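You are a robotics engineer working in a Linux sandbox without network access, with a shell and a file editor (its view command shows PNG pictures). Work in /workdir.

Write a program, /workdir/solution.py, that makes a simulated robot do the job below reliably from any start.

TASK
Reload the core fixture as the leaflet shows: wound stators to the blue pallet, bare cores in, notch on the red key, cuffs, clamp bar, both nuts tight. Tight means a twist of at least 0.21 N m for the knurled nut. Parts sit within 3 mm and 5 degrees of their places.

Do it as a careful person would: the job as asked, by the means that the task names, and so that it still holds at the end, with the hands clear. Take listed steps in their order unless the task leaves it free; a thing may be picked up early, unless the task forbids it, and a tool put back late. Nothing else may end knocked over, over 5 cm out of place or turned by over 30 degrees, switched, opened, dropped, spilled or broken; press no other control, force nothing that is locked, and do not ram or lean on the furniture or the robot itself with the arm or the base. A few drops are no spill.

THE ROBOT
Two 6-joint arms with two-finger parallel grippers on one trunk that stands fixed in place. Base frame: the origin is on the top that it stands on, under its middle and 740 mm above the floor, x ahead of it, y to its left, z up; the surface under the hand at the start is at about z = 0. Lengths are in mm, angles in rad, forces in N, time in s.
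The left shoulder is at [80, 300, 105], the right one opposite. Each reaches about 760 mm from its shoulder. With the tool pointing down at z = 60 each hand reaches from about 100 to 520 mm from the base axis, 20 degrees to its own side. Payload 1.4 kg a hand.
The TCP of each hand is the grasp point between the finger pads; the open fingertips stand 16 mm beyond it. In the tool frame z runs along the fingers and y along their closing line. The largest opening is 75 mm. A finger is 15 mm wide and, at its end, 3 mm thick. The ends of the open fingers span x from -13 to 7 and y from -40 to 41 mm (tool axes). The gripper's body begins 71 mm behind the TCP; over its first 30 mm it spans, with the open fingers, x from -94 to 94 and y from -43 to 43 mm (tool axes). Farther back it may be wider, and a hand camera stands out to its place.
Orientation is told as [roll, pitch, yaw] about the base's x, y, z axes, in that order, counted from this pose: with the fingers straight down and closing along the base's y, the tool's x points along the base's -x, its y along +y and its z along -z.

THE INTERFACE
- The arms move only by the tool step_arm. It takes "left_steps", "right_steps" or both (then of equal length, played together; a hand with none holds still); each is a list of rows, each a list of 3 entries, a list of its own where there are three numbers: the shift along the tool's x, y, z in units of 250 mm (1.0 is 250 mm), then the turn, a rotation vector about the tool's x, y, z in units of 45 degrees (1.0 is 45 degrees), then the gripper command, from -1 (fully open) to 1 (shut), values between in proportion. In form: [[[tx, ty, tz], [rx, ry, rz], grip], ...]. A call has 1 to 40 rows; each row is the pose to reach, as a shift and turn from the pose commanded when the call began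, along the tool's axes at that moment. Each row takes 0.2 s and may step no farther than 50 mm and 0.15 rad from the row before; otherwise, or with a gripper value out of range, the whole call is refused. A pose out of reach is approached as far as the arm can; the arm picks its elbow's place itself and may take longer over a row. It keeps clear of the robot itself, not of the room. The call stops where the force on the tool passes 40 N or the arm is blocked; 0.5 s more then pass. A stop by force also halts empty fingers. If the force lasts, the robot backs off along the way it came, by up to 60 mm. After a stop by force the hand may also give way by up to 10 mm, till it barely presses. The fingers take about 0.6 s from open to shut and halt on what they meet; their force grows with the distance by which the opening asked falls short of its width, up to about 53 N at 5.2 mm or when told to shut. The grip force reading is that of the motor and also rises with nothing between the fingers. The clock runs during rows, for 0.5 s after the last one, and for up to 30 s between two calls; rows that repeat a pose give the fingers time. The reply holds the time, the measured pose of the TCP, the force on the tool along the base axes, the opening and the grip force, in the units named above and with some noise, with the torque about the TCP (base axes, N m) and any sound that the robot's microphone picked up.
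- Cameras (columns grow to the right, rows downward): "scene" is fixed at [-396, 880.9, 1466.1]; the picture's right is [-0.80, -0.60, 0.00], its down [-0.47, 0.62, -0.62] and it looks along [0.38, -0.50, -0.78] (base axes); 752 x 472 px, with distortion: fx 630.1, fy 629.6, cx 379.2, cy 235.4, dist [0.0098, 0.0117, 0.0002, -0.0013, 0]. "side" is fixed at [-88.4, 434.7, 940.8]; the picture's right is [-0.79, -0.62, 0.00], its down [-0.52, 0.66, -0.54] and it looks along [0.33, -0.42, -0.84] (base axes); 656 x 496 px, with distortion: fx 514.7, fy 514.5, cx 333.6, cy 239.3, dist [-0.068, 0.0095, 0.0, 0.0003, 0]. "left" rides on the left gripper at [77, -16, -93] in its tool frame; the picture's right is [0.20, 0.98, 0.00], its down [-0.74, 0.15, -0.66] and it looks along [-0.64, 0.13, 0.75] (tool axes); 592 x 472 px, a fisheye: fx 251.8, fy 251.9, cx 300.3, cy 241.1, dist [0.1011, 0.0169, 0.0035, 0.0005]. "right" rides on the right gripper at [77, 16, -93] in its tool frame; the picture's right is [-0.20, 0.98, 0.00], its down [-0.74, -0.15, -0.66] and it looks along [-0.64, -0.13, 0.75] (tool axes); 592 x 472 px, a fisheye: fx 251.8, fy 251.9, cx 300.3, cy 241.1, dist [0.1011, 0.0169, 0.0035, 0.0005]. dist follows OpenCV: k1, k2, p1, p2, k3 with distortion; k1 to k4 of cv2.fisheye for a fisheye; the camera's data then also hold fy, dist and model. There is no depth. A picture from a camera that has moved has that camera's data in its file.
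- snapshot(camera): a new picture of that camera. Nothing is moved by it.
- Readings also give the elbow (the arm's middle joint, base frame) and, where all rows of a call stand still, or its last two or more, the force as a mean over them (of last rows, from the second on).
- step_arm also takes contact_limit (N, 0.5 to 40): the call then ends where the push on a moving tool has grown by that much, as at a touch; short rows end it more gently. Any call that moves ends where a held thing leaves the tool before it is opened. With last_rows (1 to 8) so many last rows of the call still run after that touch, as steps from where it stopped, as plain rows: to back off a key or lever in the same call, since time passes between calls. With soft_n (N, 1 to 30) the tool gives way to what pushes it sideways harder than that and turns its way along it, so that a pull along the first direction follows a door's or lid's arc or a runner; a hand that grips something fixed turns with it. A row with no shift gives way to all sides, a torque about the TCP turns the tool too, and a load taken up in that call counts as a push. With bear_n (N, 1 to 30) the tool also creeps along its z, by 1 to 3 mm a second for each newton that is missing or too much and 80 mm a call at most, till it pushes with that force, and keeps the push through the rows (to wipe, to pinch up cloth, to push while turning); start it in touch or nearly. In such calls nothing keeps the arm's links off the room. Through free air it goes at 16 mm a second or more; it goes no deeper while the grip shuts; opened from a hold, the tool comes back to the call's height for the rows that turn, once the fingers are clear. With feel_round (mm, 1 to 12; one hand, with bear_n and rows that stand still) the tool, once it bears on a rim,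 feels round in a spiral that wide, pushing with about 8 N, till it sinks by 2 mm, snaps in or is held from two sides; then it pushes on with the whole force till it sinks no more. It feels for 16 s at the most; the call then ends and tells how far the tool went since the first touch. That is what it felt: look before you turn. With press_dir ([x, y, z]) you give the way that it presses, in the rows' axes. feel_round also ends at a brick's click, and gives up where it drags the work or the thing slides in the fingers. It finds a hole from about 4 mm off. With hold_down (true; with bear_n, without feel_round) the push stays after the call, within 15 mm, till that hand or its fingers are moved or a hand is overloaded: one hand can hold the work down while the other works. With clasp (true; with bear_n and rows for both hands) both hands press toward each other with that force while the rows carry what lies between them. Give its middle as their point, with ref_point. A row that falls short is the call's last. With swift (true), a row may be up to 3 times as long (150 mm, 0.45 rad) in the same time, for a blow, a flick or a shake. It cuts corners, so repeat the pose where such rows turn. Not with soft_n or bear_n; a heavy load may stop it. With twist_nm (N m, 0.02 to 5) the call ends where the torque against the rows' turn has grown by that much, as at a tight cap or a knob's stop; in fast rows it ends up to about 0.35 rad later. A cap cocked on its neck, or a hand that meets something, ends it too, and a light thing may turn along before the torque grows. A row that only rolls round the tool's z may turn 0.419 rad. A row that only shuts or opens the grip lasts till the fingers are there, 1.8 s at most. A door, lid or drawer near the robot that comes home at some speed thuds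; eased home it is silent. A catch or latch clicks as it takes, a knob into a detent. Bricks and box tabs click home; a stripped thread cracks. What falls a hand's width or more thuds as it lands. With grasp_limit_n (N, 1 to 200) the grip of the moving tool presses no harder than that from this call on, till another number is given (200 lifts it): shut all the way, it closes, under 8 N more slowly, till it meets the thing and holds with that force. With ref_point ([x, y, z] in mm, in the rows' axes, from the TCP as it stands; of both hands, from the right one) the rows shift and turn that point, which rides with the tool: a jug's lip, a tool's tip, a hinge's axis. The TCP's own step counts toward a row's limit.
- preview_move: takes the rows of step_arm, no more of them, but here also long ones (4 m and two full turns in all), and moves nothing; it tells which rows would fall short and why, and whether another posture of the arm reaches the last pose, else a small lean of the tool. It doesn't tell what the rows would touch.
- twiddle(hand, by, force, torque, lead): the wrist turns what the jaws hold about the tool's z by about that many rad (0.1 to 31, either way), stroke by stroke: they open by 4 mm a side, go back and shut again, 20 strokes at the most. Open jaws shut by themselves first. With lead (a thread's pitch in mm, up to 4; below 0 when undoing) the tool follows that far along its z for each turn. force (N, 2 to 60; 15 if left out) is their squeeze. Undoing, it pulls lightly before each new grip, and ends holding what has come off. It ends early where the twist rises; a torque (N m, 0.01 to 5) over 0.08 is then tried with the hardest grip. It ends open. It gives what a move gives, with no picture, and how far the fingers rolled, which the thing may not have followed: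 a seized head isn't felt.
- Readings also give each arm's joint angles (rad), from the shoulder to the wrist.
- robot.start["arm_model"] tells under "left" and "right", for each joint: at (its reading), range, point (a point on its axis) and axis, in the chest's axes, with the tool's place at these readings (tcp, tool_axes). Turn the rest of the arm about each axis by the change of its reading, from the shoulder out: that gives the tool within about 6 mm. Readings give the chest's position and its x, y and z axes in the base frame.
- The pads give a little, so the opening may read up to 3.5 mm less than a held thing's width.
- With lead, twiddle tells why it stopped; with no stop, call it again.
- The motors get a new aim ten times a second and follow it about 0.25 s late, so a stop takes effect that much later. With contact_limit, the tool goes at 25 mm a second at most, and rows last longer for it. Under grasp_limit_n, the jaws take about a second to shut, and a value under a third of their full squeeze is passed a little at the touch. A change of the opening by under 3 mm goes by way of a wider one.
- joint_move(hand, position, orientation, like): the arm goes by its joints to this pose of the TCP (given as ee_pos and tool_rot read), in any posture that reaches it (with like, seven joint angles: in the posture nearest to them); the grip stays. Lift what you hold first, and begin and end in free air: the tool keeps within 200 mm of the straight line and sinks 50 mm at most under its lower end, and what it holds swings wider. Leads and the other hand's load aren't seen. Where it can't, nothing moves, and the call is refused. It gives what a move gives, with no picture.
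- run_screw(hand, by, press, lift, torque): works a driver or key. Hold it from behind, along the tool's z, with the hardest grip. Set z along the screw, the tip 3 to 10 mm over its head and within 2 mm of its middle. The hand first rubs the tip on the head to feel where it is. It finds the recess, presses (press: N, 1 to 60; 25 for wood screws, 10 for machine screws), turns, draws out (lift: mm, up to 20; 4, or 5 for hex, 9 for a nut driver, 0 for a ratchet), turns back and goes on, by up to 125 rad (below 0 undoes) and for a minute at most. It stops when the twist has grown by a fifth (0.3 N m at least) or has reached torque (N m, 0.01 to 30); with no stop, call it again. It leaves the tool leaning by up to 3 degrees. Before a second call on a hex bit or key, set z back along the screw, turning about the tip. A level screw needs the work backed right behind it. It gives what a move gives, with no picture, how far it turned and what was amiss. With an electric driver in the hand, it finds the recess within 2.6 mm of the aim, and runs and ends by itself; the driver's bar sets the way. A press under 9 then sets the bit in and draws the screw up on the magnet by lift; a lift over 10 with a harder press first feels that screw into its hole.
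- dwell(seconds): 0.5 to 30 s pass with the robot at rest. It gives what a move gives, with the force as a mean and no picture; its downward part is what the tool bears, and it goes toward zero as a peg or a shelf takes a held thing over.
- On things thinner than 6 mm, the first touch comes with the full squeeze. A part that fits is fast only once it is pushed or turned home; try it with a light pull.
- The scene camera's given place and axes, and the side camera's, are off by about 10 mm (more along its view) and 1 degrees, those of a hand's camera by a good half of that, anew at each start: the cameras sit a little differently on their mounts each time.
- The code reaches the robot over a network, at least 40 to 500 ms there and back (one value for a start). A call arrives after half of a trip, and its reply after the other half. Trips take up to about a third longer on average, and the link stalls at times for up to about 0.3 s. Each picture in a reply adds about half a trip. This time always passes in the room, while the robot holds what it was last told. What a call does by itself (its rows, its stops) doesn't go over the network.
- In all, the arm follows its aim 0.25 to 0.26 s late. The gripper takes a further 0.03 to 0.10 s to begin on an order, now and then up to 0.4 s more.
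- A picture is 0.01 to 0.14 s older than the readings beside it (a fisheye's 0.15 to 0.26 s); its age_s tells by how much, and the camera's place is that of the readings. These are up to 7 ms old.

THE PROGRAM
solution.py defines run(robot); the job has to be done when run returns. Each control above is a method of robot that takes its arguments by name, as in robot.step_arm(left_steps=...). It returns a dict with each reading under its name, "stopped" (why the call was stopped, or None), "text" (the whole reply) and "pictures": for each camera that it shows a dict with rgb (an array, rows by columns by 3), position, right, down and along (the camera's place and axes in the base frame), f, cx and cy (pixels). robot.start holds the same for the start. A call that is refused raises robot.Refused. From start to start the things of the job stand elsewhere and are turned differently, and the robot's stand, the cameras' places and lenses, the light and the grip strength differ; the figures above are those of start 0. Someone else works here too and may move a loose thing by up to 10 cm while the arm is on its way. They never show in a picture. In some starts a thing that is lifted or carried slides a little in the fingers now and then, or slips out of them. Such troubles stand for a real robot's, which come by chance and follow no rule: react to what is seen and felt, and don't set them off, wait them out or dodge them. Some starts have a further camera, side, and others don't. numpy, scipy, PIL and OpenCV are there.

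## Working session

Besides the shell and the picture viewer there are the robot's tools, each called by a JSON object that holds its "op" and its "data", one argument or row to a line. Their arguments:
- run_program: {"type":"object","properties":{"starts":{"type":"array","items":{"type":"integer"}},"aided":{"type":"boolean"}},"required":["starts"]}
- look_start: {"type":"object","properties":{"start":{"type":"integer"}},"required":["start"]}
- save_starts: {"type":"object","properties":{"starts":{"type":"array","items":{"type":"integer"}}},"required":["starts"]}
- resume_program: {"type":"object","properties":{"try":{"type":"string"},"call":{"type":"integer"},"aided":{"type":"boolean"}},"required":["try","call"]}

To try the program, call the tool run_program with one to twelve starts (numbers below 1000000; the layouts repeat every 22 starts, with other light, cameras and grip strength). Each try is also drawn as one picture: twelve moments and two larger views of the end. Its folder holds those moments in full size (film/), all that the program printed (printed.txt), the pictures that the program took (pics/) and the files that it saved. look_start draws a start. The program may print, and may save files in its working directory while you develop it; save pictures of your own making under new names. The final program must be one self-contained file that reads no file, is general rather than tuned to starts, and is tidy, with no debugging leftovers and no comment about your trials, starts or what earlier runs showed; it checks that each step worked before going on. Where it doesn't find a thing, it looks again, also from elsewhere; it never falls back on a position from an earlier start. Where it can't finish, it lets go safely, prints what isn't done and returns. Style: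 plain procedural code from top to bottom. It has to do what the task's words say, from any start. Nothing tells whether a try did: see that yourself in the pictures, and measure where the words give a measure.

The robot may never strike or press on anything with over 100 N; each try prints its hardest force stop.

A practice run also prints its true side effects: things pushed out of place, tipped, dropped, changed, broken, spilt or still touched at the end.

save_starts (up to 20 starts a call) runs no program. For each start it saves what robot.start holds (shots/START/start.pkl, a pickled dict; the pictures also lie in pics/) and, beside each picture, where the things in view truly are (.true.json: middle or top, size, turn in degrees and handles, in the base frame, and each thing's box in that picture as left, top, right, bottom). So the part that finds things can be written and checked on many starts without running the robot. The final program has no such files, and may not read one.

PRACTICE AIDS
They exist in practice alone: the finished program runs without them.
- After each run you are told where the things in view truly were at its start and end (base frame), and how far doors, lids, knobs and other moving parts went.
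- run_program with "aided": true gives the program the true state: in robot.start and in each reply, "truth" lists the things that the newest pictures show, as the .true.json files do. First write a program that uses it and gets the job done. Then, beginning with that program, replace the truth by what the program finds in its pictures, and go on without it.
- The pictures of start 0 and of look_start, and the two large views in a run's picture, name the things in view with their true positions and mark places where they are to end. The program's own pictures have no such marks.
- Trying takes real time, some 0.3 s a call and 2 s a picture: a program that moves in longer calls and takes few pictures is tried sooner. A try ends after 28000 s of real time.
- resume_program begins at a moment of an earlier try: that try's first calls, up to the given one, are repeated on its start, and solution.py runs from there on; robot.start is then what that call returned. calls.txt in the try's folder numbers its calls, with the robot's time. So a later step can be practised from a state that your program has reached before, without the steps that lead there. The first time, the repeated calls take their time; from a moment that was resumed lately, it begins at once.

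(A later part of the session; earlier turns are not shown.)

```bash
cd /workdir; ls; wc -l src/*
```

```text
pics
runs
shots
solution.py
src
start0
w
  137 src/a_geom.py
  103 src/b_models.py
  176 src/c_vision.py
  200 src/d_calib.py
  396 src/e_parts.py
  249 src/f_motion.py
  189 src/g_plan.py
  310 src/h_task.py
 1760 total
```

```bash
cd /workdir; cat src/h_task.py
```

```text
# ---------------------------------------------------------------- looking for parts

def forget(part):
    world["parts"] = [other for other in world["parts"] if other is not part]


def look_at(robot, target, sight, distance, leeway=1.0):
    """A view of a point from about a direction, or None if no hand gets within the leeway of that."""
    choice = viewpoint(target, unit(sight), distance)
    if not choice or choice[2] > leeway:
        return None
    take_turn(robot, choice[0], choice[1], 75)
    return look(robot, choice[0])


def search(robot, kind, targets, sight=UP):
    """Looks at one point of the bench after the other till one more part of a kind is found."""
    known = len(parts_of(kind))
    for target in targets:
        if view := look_at(robot, target * [1, 1, 0], sight, 270):
            discover(kind, [view])
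        if len(parts_of(kind)) > known:
            return True
    return False


def search_bench(robot, kind):
    """Searches the whole bench from above, then from either side."""
    middle = stand_pose("fixture")[0] * [0, 1, 0]
    rows = [middle + [x, y, 0] for y in (-380, -130, 130, 380) for x in (190, 430)]
    return any(search(robot, kind, rows[::order], np.array(sight))
               for order, sight in ((1, [0, 0, 1]), (-1, [-0.2, 0.5, 1]), (1, [-0.2, -0.5, 1])))


def search_near(robot, part, view=None):
    """Gives a part up as not being where it was thought, and looks for it round there."""
    forget(part)
    known = len(parts_of(part["kind"]))
    if view:
        discover(part["kind"], [view])
    if len(parts_of(part["kind"])) == known:
        search(robot, part["kind"], part["pose"][0] + [[0, 0, 0], [40, 80, 0], [-40, -80, 0]])


def find_again(part, view):
    """Updates a part's pose from a close view. False if the part isn't there."""
    kind, solids, before = part["kind"], all_solids(part), part["pose"]
    spread = (4, 4, 2, 0.015, 0.015, 0.04) if kind == "bar" else (5, 5, 2.5, 0.1, 0.1, 0.1)
    before = before[0] + max(0, -carry(before, hull_points(kind))[:, 2].min()) * UP, before[1]
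    pose, score = track_part(kind, before, [view], solids, spread)
    if kind != "bar":
        pose, score = levelled(kind, pose, score, [view], solids, 0.6)
        if score < 0.6 and (wider := search_part(kind, before[0], [view], solids, (8, 8, 6)))[1] > score + 0.05:
            pose, score = wider
        if kind == "stator" and pose[1][:, 2] @ before[1][:, 2] < 0 and tilt_of(pose) > 0.8:
            pose = pose[0], pose[1] @ turn(0, np.pi)
        pose = headed(kind, pose, [view], before)
    part.update(pose=pose if score > 0.3 else part["pose"], score=score)
    return score > 0.3


def find_top(robot, part):
    """Looks at the ends of a stator that lies on its side, and takes the one with the leads as its top."""
    marks = {}
    for sign in (1, -1):
        sight = unit(unit(sign * part["pose"][1][:, 2] * [1, 1, 0]) + 0.8 * UP)
        view = look_at(robot, part["pose"][0], sight, 180, 0.4)
        if view and find_again(part, view):
            marks[sign] = lead_marks((part["pose"][0], part["pose"][1] * [1, sign, sign]), view)
            if marks[sign] > 0.35:
                break
    if marks.get(-1, 0.2) > marks.get(1, 0.2):
        part["pose"] = part["pose"][0], part["pose"][1] @ turn(0, np.pi)
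    part["sure"] = True


# ---------------------------------------------------------------- picking

HOVER = 50
GRIP_LEAST = np.array([9, 0.008, 9, 0.008, 0.012, 0.06])
SEAT_LEAST = np.array([9, 9, 9, 0.005, 0.006, 0.02])


def joints_for(hand, pose, hold):
    return inverse(hand, compose(pose, invert(hold)))


def held_pose(hand):
    return compose(tool_pose(hand), arms[hand]["hold"])


def holding(hand):
    return abs(arms[hand]["width"] + 1 - SHAPES[arms[hand]["part"]["kind"]]["width"]) < 5


def approach(robot, part, seat):
    """Brings a hand over a part and looks at it from there. Gives the plan for it, or None."""
    settled = None
    for _ in range(5):
        if part["kind"] == "stator" and tilt_of(part["pose"]) > 1.1 and not part["sure"]:
            find_top(robot, part)
            settled = None
        plan = plan_part(part, seat, settled)
        if plan["cost"] > COST_LIMIT:
            return None
        hand = plan["hand"]
        hover = lifted(hand, joints_for(hand, part["pose"], plan["hold"]), HOVER)
        if hand == settled and abs(hover - true_joints(hand)) @ [350, 350, 300, 100, 70, 50] < 50:
            return plan
        settled = hand if take_turn(robot, hand, hover, SHAPES[part["kind"]]["opening"]) else None
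        if settled and not find_again(part, view := look(robot, hand)):
            search_near(robot, part, view)
            return None
    return None


def let_go(robot, hand, pose):
    """Opens the fingers and lifts them clear of a part, which is then thought to be at a pose."""
    arm, part = arms[hand], arms[hand]["part"]
    part.update(hand=None, pose=pose)
    arm["part"] = None
    set_opening(robot, hand, SHAPES[part["kind"]]["opening"])
    rise(robot, hand, HOVER)


def pick(robot, plan):
    """Grips a part from the hover and lifts it. False if it isn't in the hand then."""
    hand, part, hold = plan["hand"], plan["part"], plan["hold"]
    q = joints_for(hand, part["pose"], hold)
    if not (follow(robot, hand, [lifted(hand, q, HOVER - 8)])
            and follow(robot, hand, [lifted(hand, q, height) for height in (28, 14, 0)], 10)
            and norm(compose(tool_pose(hand), hold)[0] - part["pose"][0]) < 10
            and steer(robot, hand, hold, part["pose"], GRIP_LEAST)):
        rise(robot, hand, HOVER)
        return False
    set_opening(robot, hand, 0)
    part["hand"] = hand
    arms[hand].update(part=part, hold=hold)
    if not (holding(hand) and rise(robot, hand, 40) and holding(hand)):
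        let_go(robot, hand, part["pose"])
        return False
    return True


# ---------------------------------------------------------------- placing

def measure_hold(robot, hand):
    """Looks at the held part and at what is under it, and updates how the part sits in the hand."""
    arm, view = arms[hand], look(robot, hand)
    kind, inside = arm["part"]["kind"], dict(view, pose=mount_pose(hand), clear=view["lit"])
    before = arm["hold"][0] * [1, 0, 1], arm["hold"][1]
    hold, score = track_part(kind, before, [inside], NO_SOLIDS, (3, 1, 3, 0.02, 0.07, 0.05))
    if score < 0.5:
        wider = track_part(kind, before, [inside], NO_SOLIDS, (7, 1, 7, 0.04, 0.25, 0.12))
        hold, score = wider if wider[1] > score + 0.04 else (hold, score)
    arm["part"]["score"] = score
    if score > 0.25:
        arm["hold"] = hold


def bring(robot, hand, goal, height):
    """Carries the held part to a height over a goal and measures it there. False if it doesn't get there."""
    for _ in range(3):
        before = arms[hand]["hold"]
        q = joints_for(hand, goal, before)
        if joint_room(q) < 0 or not travel(robot, hand, lifted(hand, q, height)) or not holding(hand):
            return False
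        measure_hold(robot, hand)
        if norm(difference(arms[hand]["hold"], before) * [1, 1, 1, 50, 50, 50]) < 8:
            break
    return joint_room(joints_for(hand, goal, arms[hand]["hold"])) > 0


def wobble(robot, hand, goal, bearing):
    """Lowers the held part into its seat, circling and leaning, so that its low edge finds the way in."""
    hold, shape = arms[hand]["hold"], SHAPES[arms[hand]["part"]["kind"]]
    heights = np.r_[np.linspace(5, -5, 32) + shape["entry"], np.linspace(shape["entry"] - 5, shape["depth"], 9)[1:]]
    angles, share = np.arange(40) * np.pi / 4, np.clip(np.linspace(39 / 8, 0, 40), 0, 1)[:, None]
    lean = np.tile(shape["lean"] * np.array([np.sin(bearing), -np.cos(bearing)]), (40, 1))
    steps = share * np.c_[shape["circle"] * np.cos(angles), shape["circle"] * np.sin(angles), 0 * angles,
                          lean, shape["swing"] * np.sin(0.7 * angles)]
    route = joints_for(hand, nudge(goal, steps + heights[:, None] * np.eye(6)[2]), hold)
    return (joint_room(route).min() > -0.05 and follow(robot, hand, [lifted(hand, route[0], 6), route[0]], 8)
            and follow(robot, hand, list(route)))


def is_seated(part, seat, view):
    """Whether a view shows a part in its seat. If not, its pose is set to what the view shows."""
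    kind, goal = part["kind"], part["pose"]
    pose, edges = fit_part(kind, goal, [view], all_solids(part), (1, 1, 1, 0.015, 0.015, 0.015))
    score = quality(kind, pose, [view], edges, 0.6)
    find_again(part, view)
    off = difference(part["pose"], goal)
    near = norm(off[:3]) < 4.5 and norm(off[3:5]) < 0.1
    twist = difference(headed(kind, pose, [view], goal), goal)[5]
    part["check"] = (score, part["score"], off, twist)
    return score > 0.25 and (near or score > part["score"] - 0.05) and abs(twist) < 0.12


def tighten(robot, hand):
    """Runs the held nut down its stud till it is tight. Leaves the fingers open."""
    arm = arms[hand]
    for by in (6, 31, 31):
        reply = robot.twiddle(hand=hand, by=by, force=15, torque=0.4, lead=1.25)
        note_readings(reply)
        arm.update(aim=arm["joints"], adrift=True)
        if reply["stopped"]:
            break
    return True


def insert(robot, plan):
    """Tries to get the held part down into its seat. Gives the seated pose, or None."""
    hand, seat, kind = plan["hand"], plan["seat"], plan["part"]["kind"]
    spin = compose(invert(seat_pose(seat)), plan["goal"])
    for attempt in range(4):
        if bring(robot, hand, compose(seat_pose(seat), spin), SHAPES[kind]["entry"] + 24):
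            goal = compose(seat_pose(seat), spin)
            if wobble(robot, hand, goal, heading_of(seat_pose(seat)) + (0, 1.6, -1.6, 0)[attempt]):
                if kind == "nut" or held_pose(hand)[0][2] < goal[0][2] + 3:
                    return goal
            rise(robot, hand, SHAPES[kind]["entry"] + 15)
        elif holding(hand):
            rots = turn(2, YAWS[::36 // SHAPES[kind]["alike"]])
            goal = easiest_goal(hand, compose(seat_pose(seat), (np.zeros((len(rots), 3)), rots)))
            if not goal:
                break
            spin = compose(invert(seat_pose(seat)), goal)
        if not holding(hand):
            break
    return None


def set_down(robot, hand, goal):
    """Stands the held part on the bench, at the goal or else on another free spot."""
    arm, part = arms[hand], arms[hand]["part"]
    for _ in range(3):
        goal = goal or spare_goal(hand)
        if goal and bring(robot, hand, goal, 30) or not holding(hand):
            break
        goal = None
    if not holding(hand):
        return False
    goal = goal or resting(part["kind"], (held_pose(hand)[0] * [1, 1, 0], held_pose(hand)[1]))
    q = np.nan_to_num(joints_for(hand, nudge(goal, -3 * np.eye(6)[2]), arm["hold"]) - true_joints(hand)) + true_joints(hand)
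    follow(robot, hand, [lifted(hand, q, 12), q], 6)
    let_go(robot, hand, (np.r_[goal[0][:2], SHAPES[part["kind"]]["rest"]], turn(2, heading_of(goal))))
    return True


def deliver(robot, plan):
    """Takes the held part to its seat and checks it there, or else stands it on the bench."""
    hand, part, seat = plan["hand"], plan["part"], plan["seat"]
    if seat and (goal := insert(robot, plan)):
        done = part["kind"] != "nut" or tighten(robot, hand)
        let_go(robot, hand, goal)
        view = look(robot, hand)
        part["pose"] = seat_pose(seat)[0], goal[1]
        part["seat"] = seat if is_seated(part, seat, view) and done else None
    elif not (holding(hand) and set_down(robot, hand, None if seat else plan["goal"])):
        let_go(robot, hand, held_pose(hand))
        search_near(robot, part)


# ---------------------------------------------------------------- the job

def move_part(robot, part, seat):
    plan = approach(robot, part, seat)
    if plan and pick(robot, plan):
        deliver(robot, plan)
        return True
    return False


def make_room(robot, part, seat):
    """Moves aside the loose part that crowds another part or its seat the most."""
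    others = [(min(gap_between(other, part["kind"], pose) for pose in (part["pose"], seat_pose(seat))), other)
              for other in loose_parts() if other is not part and other["kind"] != "bar"]
    gap, other = min(others, key=lambda item: item[0], default=(99, None))
    return gap < 25 and move_part(robot, other, None)


def fill_seats(robot, kind):
    """Puts all parts of a kind in their seats. False if that fails."""
    for _ in range(3 * WANTED[kind] + 6):
        if not free_seats(kind) or not (loose_parts(kind) or search_bench(robot, kind)):
            break
        part, seat = choose_move(kind)
        if not move_part(robot, part, seat) and any(other is part for other in world["parts"]):
            part["misses"] += 1
            if part["misses"] == 2:
                make_room(robot, part, seat)
            if part["misses"] == 4:
                world["ghosts"].append(part["pose"][0])
                search_near(robot, part)
    return not free_seats(kind)


def run(robot):
    prepare_shapes()
    reset_belief()
    reset_arms(robot)
    if not map_bench(survey(robot)):
        print("Not done: the fixture or the pallet was not found.")
        return
    for kind in WANTED:
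        if not fill_seats(robot, kind):
            print("Not done:", kind)
    for hand in HANDS:
        park(robot, hand)
```

```bash
cd /workdir; cat src/a_geom.py src/b_models.py
```

```text
"""Reloads the core fixture: stators to the pallet, then cores, cuffs, clamp bar and nuts.

The hand cameras first calibrate the arms against the fixture and find the parts. Each part is
then looked at again, gripped, measured in the hand, steered over its place and checked there.
Lengths are in mm and angles in rad. A pose is a pair (position, rotation matrix).
"""
import cv2
import numpy as np
from scipy.ndimage import median_filter
from scipy.optimize import linear_sum_assignment
from scipy.spatial.transform import Rotation

# ---------------------------------------------------------------- geometry and kinematics

HANDS = ("right", "left")
SIDE = {"right": -1.0, "left": 1.0}
UP = np.array([0.0, 0.0, 1.0])
TOOL_DOWN = np.diag([-1.0, 1.0, -1.0])
WRIST = np.array([-44.0, 0.0, -166.3])
JOINT_LOW = np.array([-2.58, -1.535, 0.035, -1.535, 0.035, -2.059])
JOINT_HIGH = np.array([3.019, 2.059, 3.054, 1.535, 3.106, 2.059])


def norm(v):
    return np.sqrt((v * v).sum(-1))


def unit(v):
    return v / (norm(v)[..., None] + 1e-9)


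def cross(a, b):
    return a[..., [1, 2, 0]] * b[..., [2, 0, 1]] - a[..., [2, 0, 1]] * b[..., [1, 2, 0]]


def turn(axis, angle):
    """Rotation matrices about the axis numbered 0, 1 or 2."""
    i, j = (axis + 1) % 3, (axis + 2) % 3
    rot = np.zeros(np.shape(angle) + (3, 3))
    rot[..., axis, axis] = 1
    rot[..., i, i] = rot[..., j, j] = np.cos(angle)
    rot[..., j, i] = np.sin(angle)
    rot[..., i, j] = -np.sin(angle)
    return rot


def from_vector(vector):
    return Rotation.from_rotvec(vector).as_matrix()


def to_vector(rot):
    return Rotation.from_matrix(rot).as_rotvec()


def compose(a, b):
    return a[0] + (a[1] @ b[0][..., None])[..., 0], a[1] @ b[1]


def invert(pose):
    rot = np.swapaxes(pose[1], -1, -2)
    return -(rot @ pose[0][..., None])[..., 0], rot


def carry(pose, points):
    """Points given in a pose's frame, in the frame that the pose is given in."""
    return pose[0][..., None, :] + points @ np.swapaxes(pose[1], -1, -2)


def nudge(pose, step):
    """A pose shifted by step[:3] and turned about its own origin by step[3:]."""
    return pose[0] + step[..., :3], from_vector(step[..., 3:]) @ pose[1]


def difference(pose, base):
    """The step that nudges the base to the pose."""
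    return np.concatenate([pose[0] - base[0], to_vector(pose[1] @ base[1].T)], -1)


def lever(arm):
    """Maps a small shift and turn of a body to that of its point at the end of the arm."""
    matrix = np.eye(6)
    matrix[:3, 3:] = cross(np.eye(3), arm).T
    return matrix


def tilt_of(pose):
    return np.arccos(np.clip(pose[1][..., 2, 2], -1, 1))


def heading_of(pose):
    return np.arctan2(pose[1][..., 1, 0], pose[1][..., 0, 0])


def chain(hand, q):
    """The tool's pose as it is read at one or many sets of joint angles, and a point and the axis of each joint."""
    side = SIDE[hand]
    swing = turn(2, -side * q[..., 0])
    upper = swing @ turn(1, q[..., 1])
    fore = upper @ turn(1, q[..., 2] - np.pi / 2)
    bend = fore @ turn(1, q[..., 3] - np.pi / 2)
    lean = bend @ turn(0, side * (q[..., 4] - np.pi / 2))
    rot = lean @ turn(2, side * q[..., 5]) @ TOOL_DOWN
    base = [60.0, 300 * side, 0] + 105 * swing[..., 2]
    shoulder = base + 20 * swing[..., 0]
    elbow = shoulder + 264 * upper[..., 2]
    knuckle = elbow + 245 * fore[..., 0] + 60 * fore[..., 2]
    wrist = knuckle - 74 * bend[..., 2]
    points = np.stack([base, shoulder, elbow, knuckle, wrist, wrist], -2)
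    axes = np.stack([-side * swing[..., 2], *[swing[..., 1]] * 3, side * bend[..., 0], side * lean[..., 2]], -2)
    return (wrist - rot @ WRIST, rot), points, axes


def chain_angles(hand, pose):
    """Joint angles for one or many tool poses as they are read; NaN where the arm is too short."""
    side = SIDE[hand]
    wrist = pose[0] + pose[1] @ WRIST - [60, 300 * side, 105]
    swing = np.arctan2(wrist[..., 1], wrist[..., 0])
    rot = turn(2, -swing) @ pose[1] @ TOOL_DOWN
    bend = np.arctan2(rot[..., 0, 2], rot[..., 2, 2])
    lean = -np.arcsin(np.clip(rot[..., 1, 2], -1, 1))
    roll = np.arctan2(rot[..., 1, 0], rot[..., 1, 1])
    out = norm(wrist[..., :2]) - 20 + 74 * np.sin(bend)
    up = wrist[..., 2] + 74 * np.cos(bend)
    upper, fore, span = 264.0, np.hypot(245, 60), np.hypot(out, up)
    with np.errstate(invalid="ignore"):
        shoulder = np.arctan2(out, up) - np.arccos((upper**2 + span**2 - fore**2) / (2 * upper * span))
        elbow = np.arccos((span**2 - upper**2 - fore**2) / (2 * upper * fore)) + np.arctan2(60, 245)
    return np.stack([-side * swing, shoulder, elbow, bend + np.pi - shoulder - elbow,
                     np.pi / 2 + side * lean, side * roll], -1)


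def joint_room(q):
    """How far the joints are from their limits and the elbow from being straight."""
    room = np.minimum(q - JOINT_LOW, JOINT_HIGH - q).min(-1)
    return np.nan_to_num(np.minimum(room, q[..., 2] - 0.45), nan=-1.0)


# ---------------------------------------------------------------- shapes

def circle(radius, z, x=0.0, y=0.0, spacing=3.5):
    """Points on a level circle, each with its tangent."""
    angle = np.linspace(0, 2 * np.pi, max(12, 2 * int(np.pi * radius / spacing)), endpoint=False)
    cos, sin, zero = np.cos(angle), np.sin(angle), 0 * angle
    return np.stack([x + radius * cos, y + radius * sin, z + zero, -sin, cos, zero], 1)


def path(corners, spacing=6.0):
    """Points along a chain of straight lines, each with its tangent."""
    rows = []
    for a, b in zip(np.array(corners[:-1], float), np.array(corners[1:], float)):
        count = max(2, int(norm(b - a) / spacing))
        rows += [[*(a + (b - a) * (k + 0.5) / count), *unit(b - a)] for k in range(count)]
    return np.array(rows)


def rectangle(half_x, half_y, z, spacing=6.0):
    return path([(half_x * i, half_y * j, z) for i, j in ((1, 1), (-1, 1), (-1, -1), (1, -1), (1, 1))], spacing)


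def tube(outer, low, high, inner=0.0, x=0.0, y=0.0):
    """A solid as its middle, its half sizes and its outer and inner radius."""
    return [x, y, (low + high) / 2, 0, 0, (high - low) / 2, outer, inner]


def box(half_x, half_y, low, high, x=0.0, y=0.0):
    return [x, y, (low + high) / 2, half_x, half_y, (high - low) / 2, 0, 0]


NESTS = np.array([[0.0, y, 0.0] for y in (-126, -42, 42, 126)])
STUDS = np.array([[0.0, y, 0.0] for y in (-84, 84)])
POCKETS = np.array([[x, y, 0.0] for x in (39, -39) for y in (-39, 39)])

SHAPES = {
    "fixture": dict(
        edges=np.vstack([circle(r, z, y=y) for _, y, _ in NESTS for r, z in ((35.75, 37.6), (25.6, 10), (25.6, 28.9))]
                        + [rectangle(45, 174.7, 10)]),
        probes=np.vstack([circle(35.75, 37.6, y=y, spacing=16) for _, y, _ in NESTS] + [rectangle(45, 174.7, 10, 45)]),
        solids=[box(45, 175, 0, 10)]
        + [tube(*size, y=y) for _, y, _ in NESTS for size in ((32, 10, 30, 25.6), (35.75, 30, 38, 28.5))]
        + [tube(*size, y=y) for _, y, _ in STUDS for size in ((6, 10, 60), (4, 60, 82))]),
    "pallet": dict(
        edges=np.vstack([circle(r, z, x, y, 5) for x, y, _ in POCKETS for r, z in ((31.85, 27.4), (26.3, 19.6), (25.8, 7.7))]
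                        + [rectangle(80.1, 80.1, 5.8)]),
        probes=np.vstack([circle(31.85, 27.4, x, y, 16) for x, y, _ in POCKETS] + [rectangle(80.1, 80.1, 5.8, 16)]),
        solids=[box(80, 80, 0, 8)]
        + [tube(*size, x, y) for x, y, _ in POCKETS for size in ((32, 8, 20, 26), (32, 20, 28, 29))]),
    "leaflet": dict(
        probes=path([(0, 210, 200), (0, 210, 0), (0, -210, 0), (0, -210, 200)], 14),
        solids=[box(65, 212, 0, 300, x=63)]),
    "bar": dict(
        edges=np.vstack([circle(11.5, 8, y=y) for _, y, _ in NESTS] + [circle(4.5, 8, y=y) for _, y, _ in STUDS]
                        + [rectangle(22, 160, 8, 4), circle(9.5, 32)]),
        probes=np.vstack([circle(11.5, 8, y=y, spacing=9) for _, y, _ in NESTS] + [rectangle(22, 160, 8, 20)]),
        solids=[box(22, 160, 0, 8), tube(9.5, 8, 32)], colour="brass", level=8, rest=0),
    "stator": dict(
        rings=[(28, 12.5), (28, -12.5), (14.2, -12.5)], walls=[(28, -12.5, 12.5)],
        solids=[tube(28, -12.5, 12.5, 14.2), tube(24.5, 12.5, 23.5, 15.5), tube(24.5, -23.5, -12.5, 15.5)],
        painted=slice(1, 3), colour="copper", level=38, rest=24),
    "core": dict(
        rings=[(28, 12.5), (24, 12.5), (14.2, 12.5), (28, -12.5)], walls=[(28, -12.5, 12.5)],
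        solids=[tube(28, -12.5, 12.5, 14.2)], painted=slice(0), colour=None, level=26, rest=12.5),
    "cuff": dict(
        rings=[(25.8, 8), (11.5, 7.5), (26, -1.5), (11.5, -8.5)], walls=[(26, -1.5, 8)],
        solids=[tube(26, -1.5, 8.5, 11.5), tube(13.8, -8.5, -1.5, 11.5)],
        painted=slice(1), colour="cream", level=16, rest=8.5),
    "nut": dict(
        rings=[(13.1, 9), (4.1, 9), (13.6, -1.7)], walls=[(13.8, -1.7, 8.5)],
        solids=[tube(13.8, -1.7, 9, 4), tube(8, -9, -1.7, 4)], painted=slice(2), colour="brass", level=16, rest=9),
}

# For each kind of part: the height of the grip on it, its width there, the fingers' opening for it,
# its weight, in how many of 36 turns it looks alike, how deep it enters its seat, and its seats.
for name, row in {"stator": (5, 56, 70, 2.5, 36, 9, "pallet", POCKETS + 34.2 * UP),
                  "core": (5, 56, 70, 2.5, 1, 7, "fixture", NESTS + 42.8 * UP),
                  "cuff": (6.5, 52, 66, 0.2, 36, 6, "fixture", NESTS + 56.8 * UP),
                  "bar": (20, 22, 42, 2.0, 2, 16, "fixture", np.array([66 * UP])),
                  "nut": (6, 28, 44, 0.4, 36, 8, "fixture", STUDS + 83 * UP)}.items():
    SHAPES[name].update(zip(("grip", "width", "opening", "weight", "alike", "entry", "stand", "seats"), row))

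# How each kind is worked into its seat: the radius of the circles, the lean, the swing about the vertical,
# and the height over its seat that it is told to reach.
for name, row in {"stator": (7, 0.08, 0, -3), "core": (7, 0.08, 0.06, -3), "cuff": (7, 0.1, 0, -3),
                  "bar": (6, 0, 0.025, -3), "nut": (4, 0, 0, 3)}.items():
    SHAPES[name].update(zip(("circle", "lean", "swing", "depth"), row))

# The camera pole between the arms, and each arm's foot with its plate.
ROBOT_SOLIDS = [tube(58, 0, 75), tube(36, 75, 130), tube(22, 130, 900)] + [
    solid for y in (-300, 300) for solid in (tube(42, 0, 150, x=60, y=y), box(37, 101, 0, 6, 60, y))]

# A finger as (x, distance out from its pad, z) in the tool frame: its tip part, then its root part.
FINGER_PARTS = (np.array([(9.6, 0, 14.5), (9.6, 2, 14.5), (-1.4, 0, 14.5), (-1.4, 2, 14.5), (9.6, 0, -14.5), (9.6, 7, -14.5),
                          (-29.4, 0, -14.5), (-29.4, 4, -14.5)]),
                np.array([(9.6, 0, -14.5), (9.6, 7, -14.5), (-29.4, 0, -14.5), (-29.4, 4, -14.5), (9.6, 0, -63.5),
                          (9.6, 24, -53.5), (9.6, 24, -63.5), (-68.4, 0, -53.5), (-68.4, 20, -57.5)]))
# The edges by which the camera's place on the gripper is found, for the finger on its side and the other.
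BOTH_EDGES = [[(8.6, 0.3, 14.2), (8.6, 2, 14.2)], [(-16.4, 0, -0.6), (-35.3, 1.3, -21.6), (-54.3, 2.8, -41.3)]]
FINGER_EDGES = (BOTH_EDGES + [[(9.2, 2.1, 13.4), (9.5, 6.9, -14.7), (9.6, 22.9, -53.9)]],
                BOTH_EDGES + [[(9.9, 1, 13.2), (10, 5.8, -14.5), (10, 19.4, -47.6)], [(9, 21.8, -49.6), (8.5, 22.5, -63.6)]])
```

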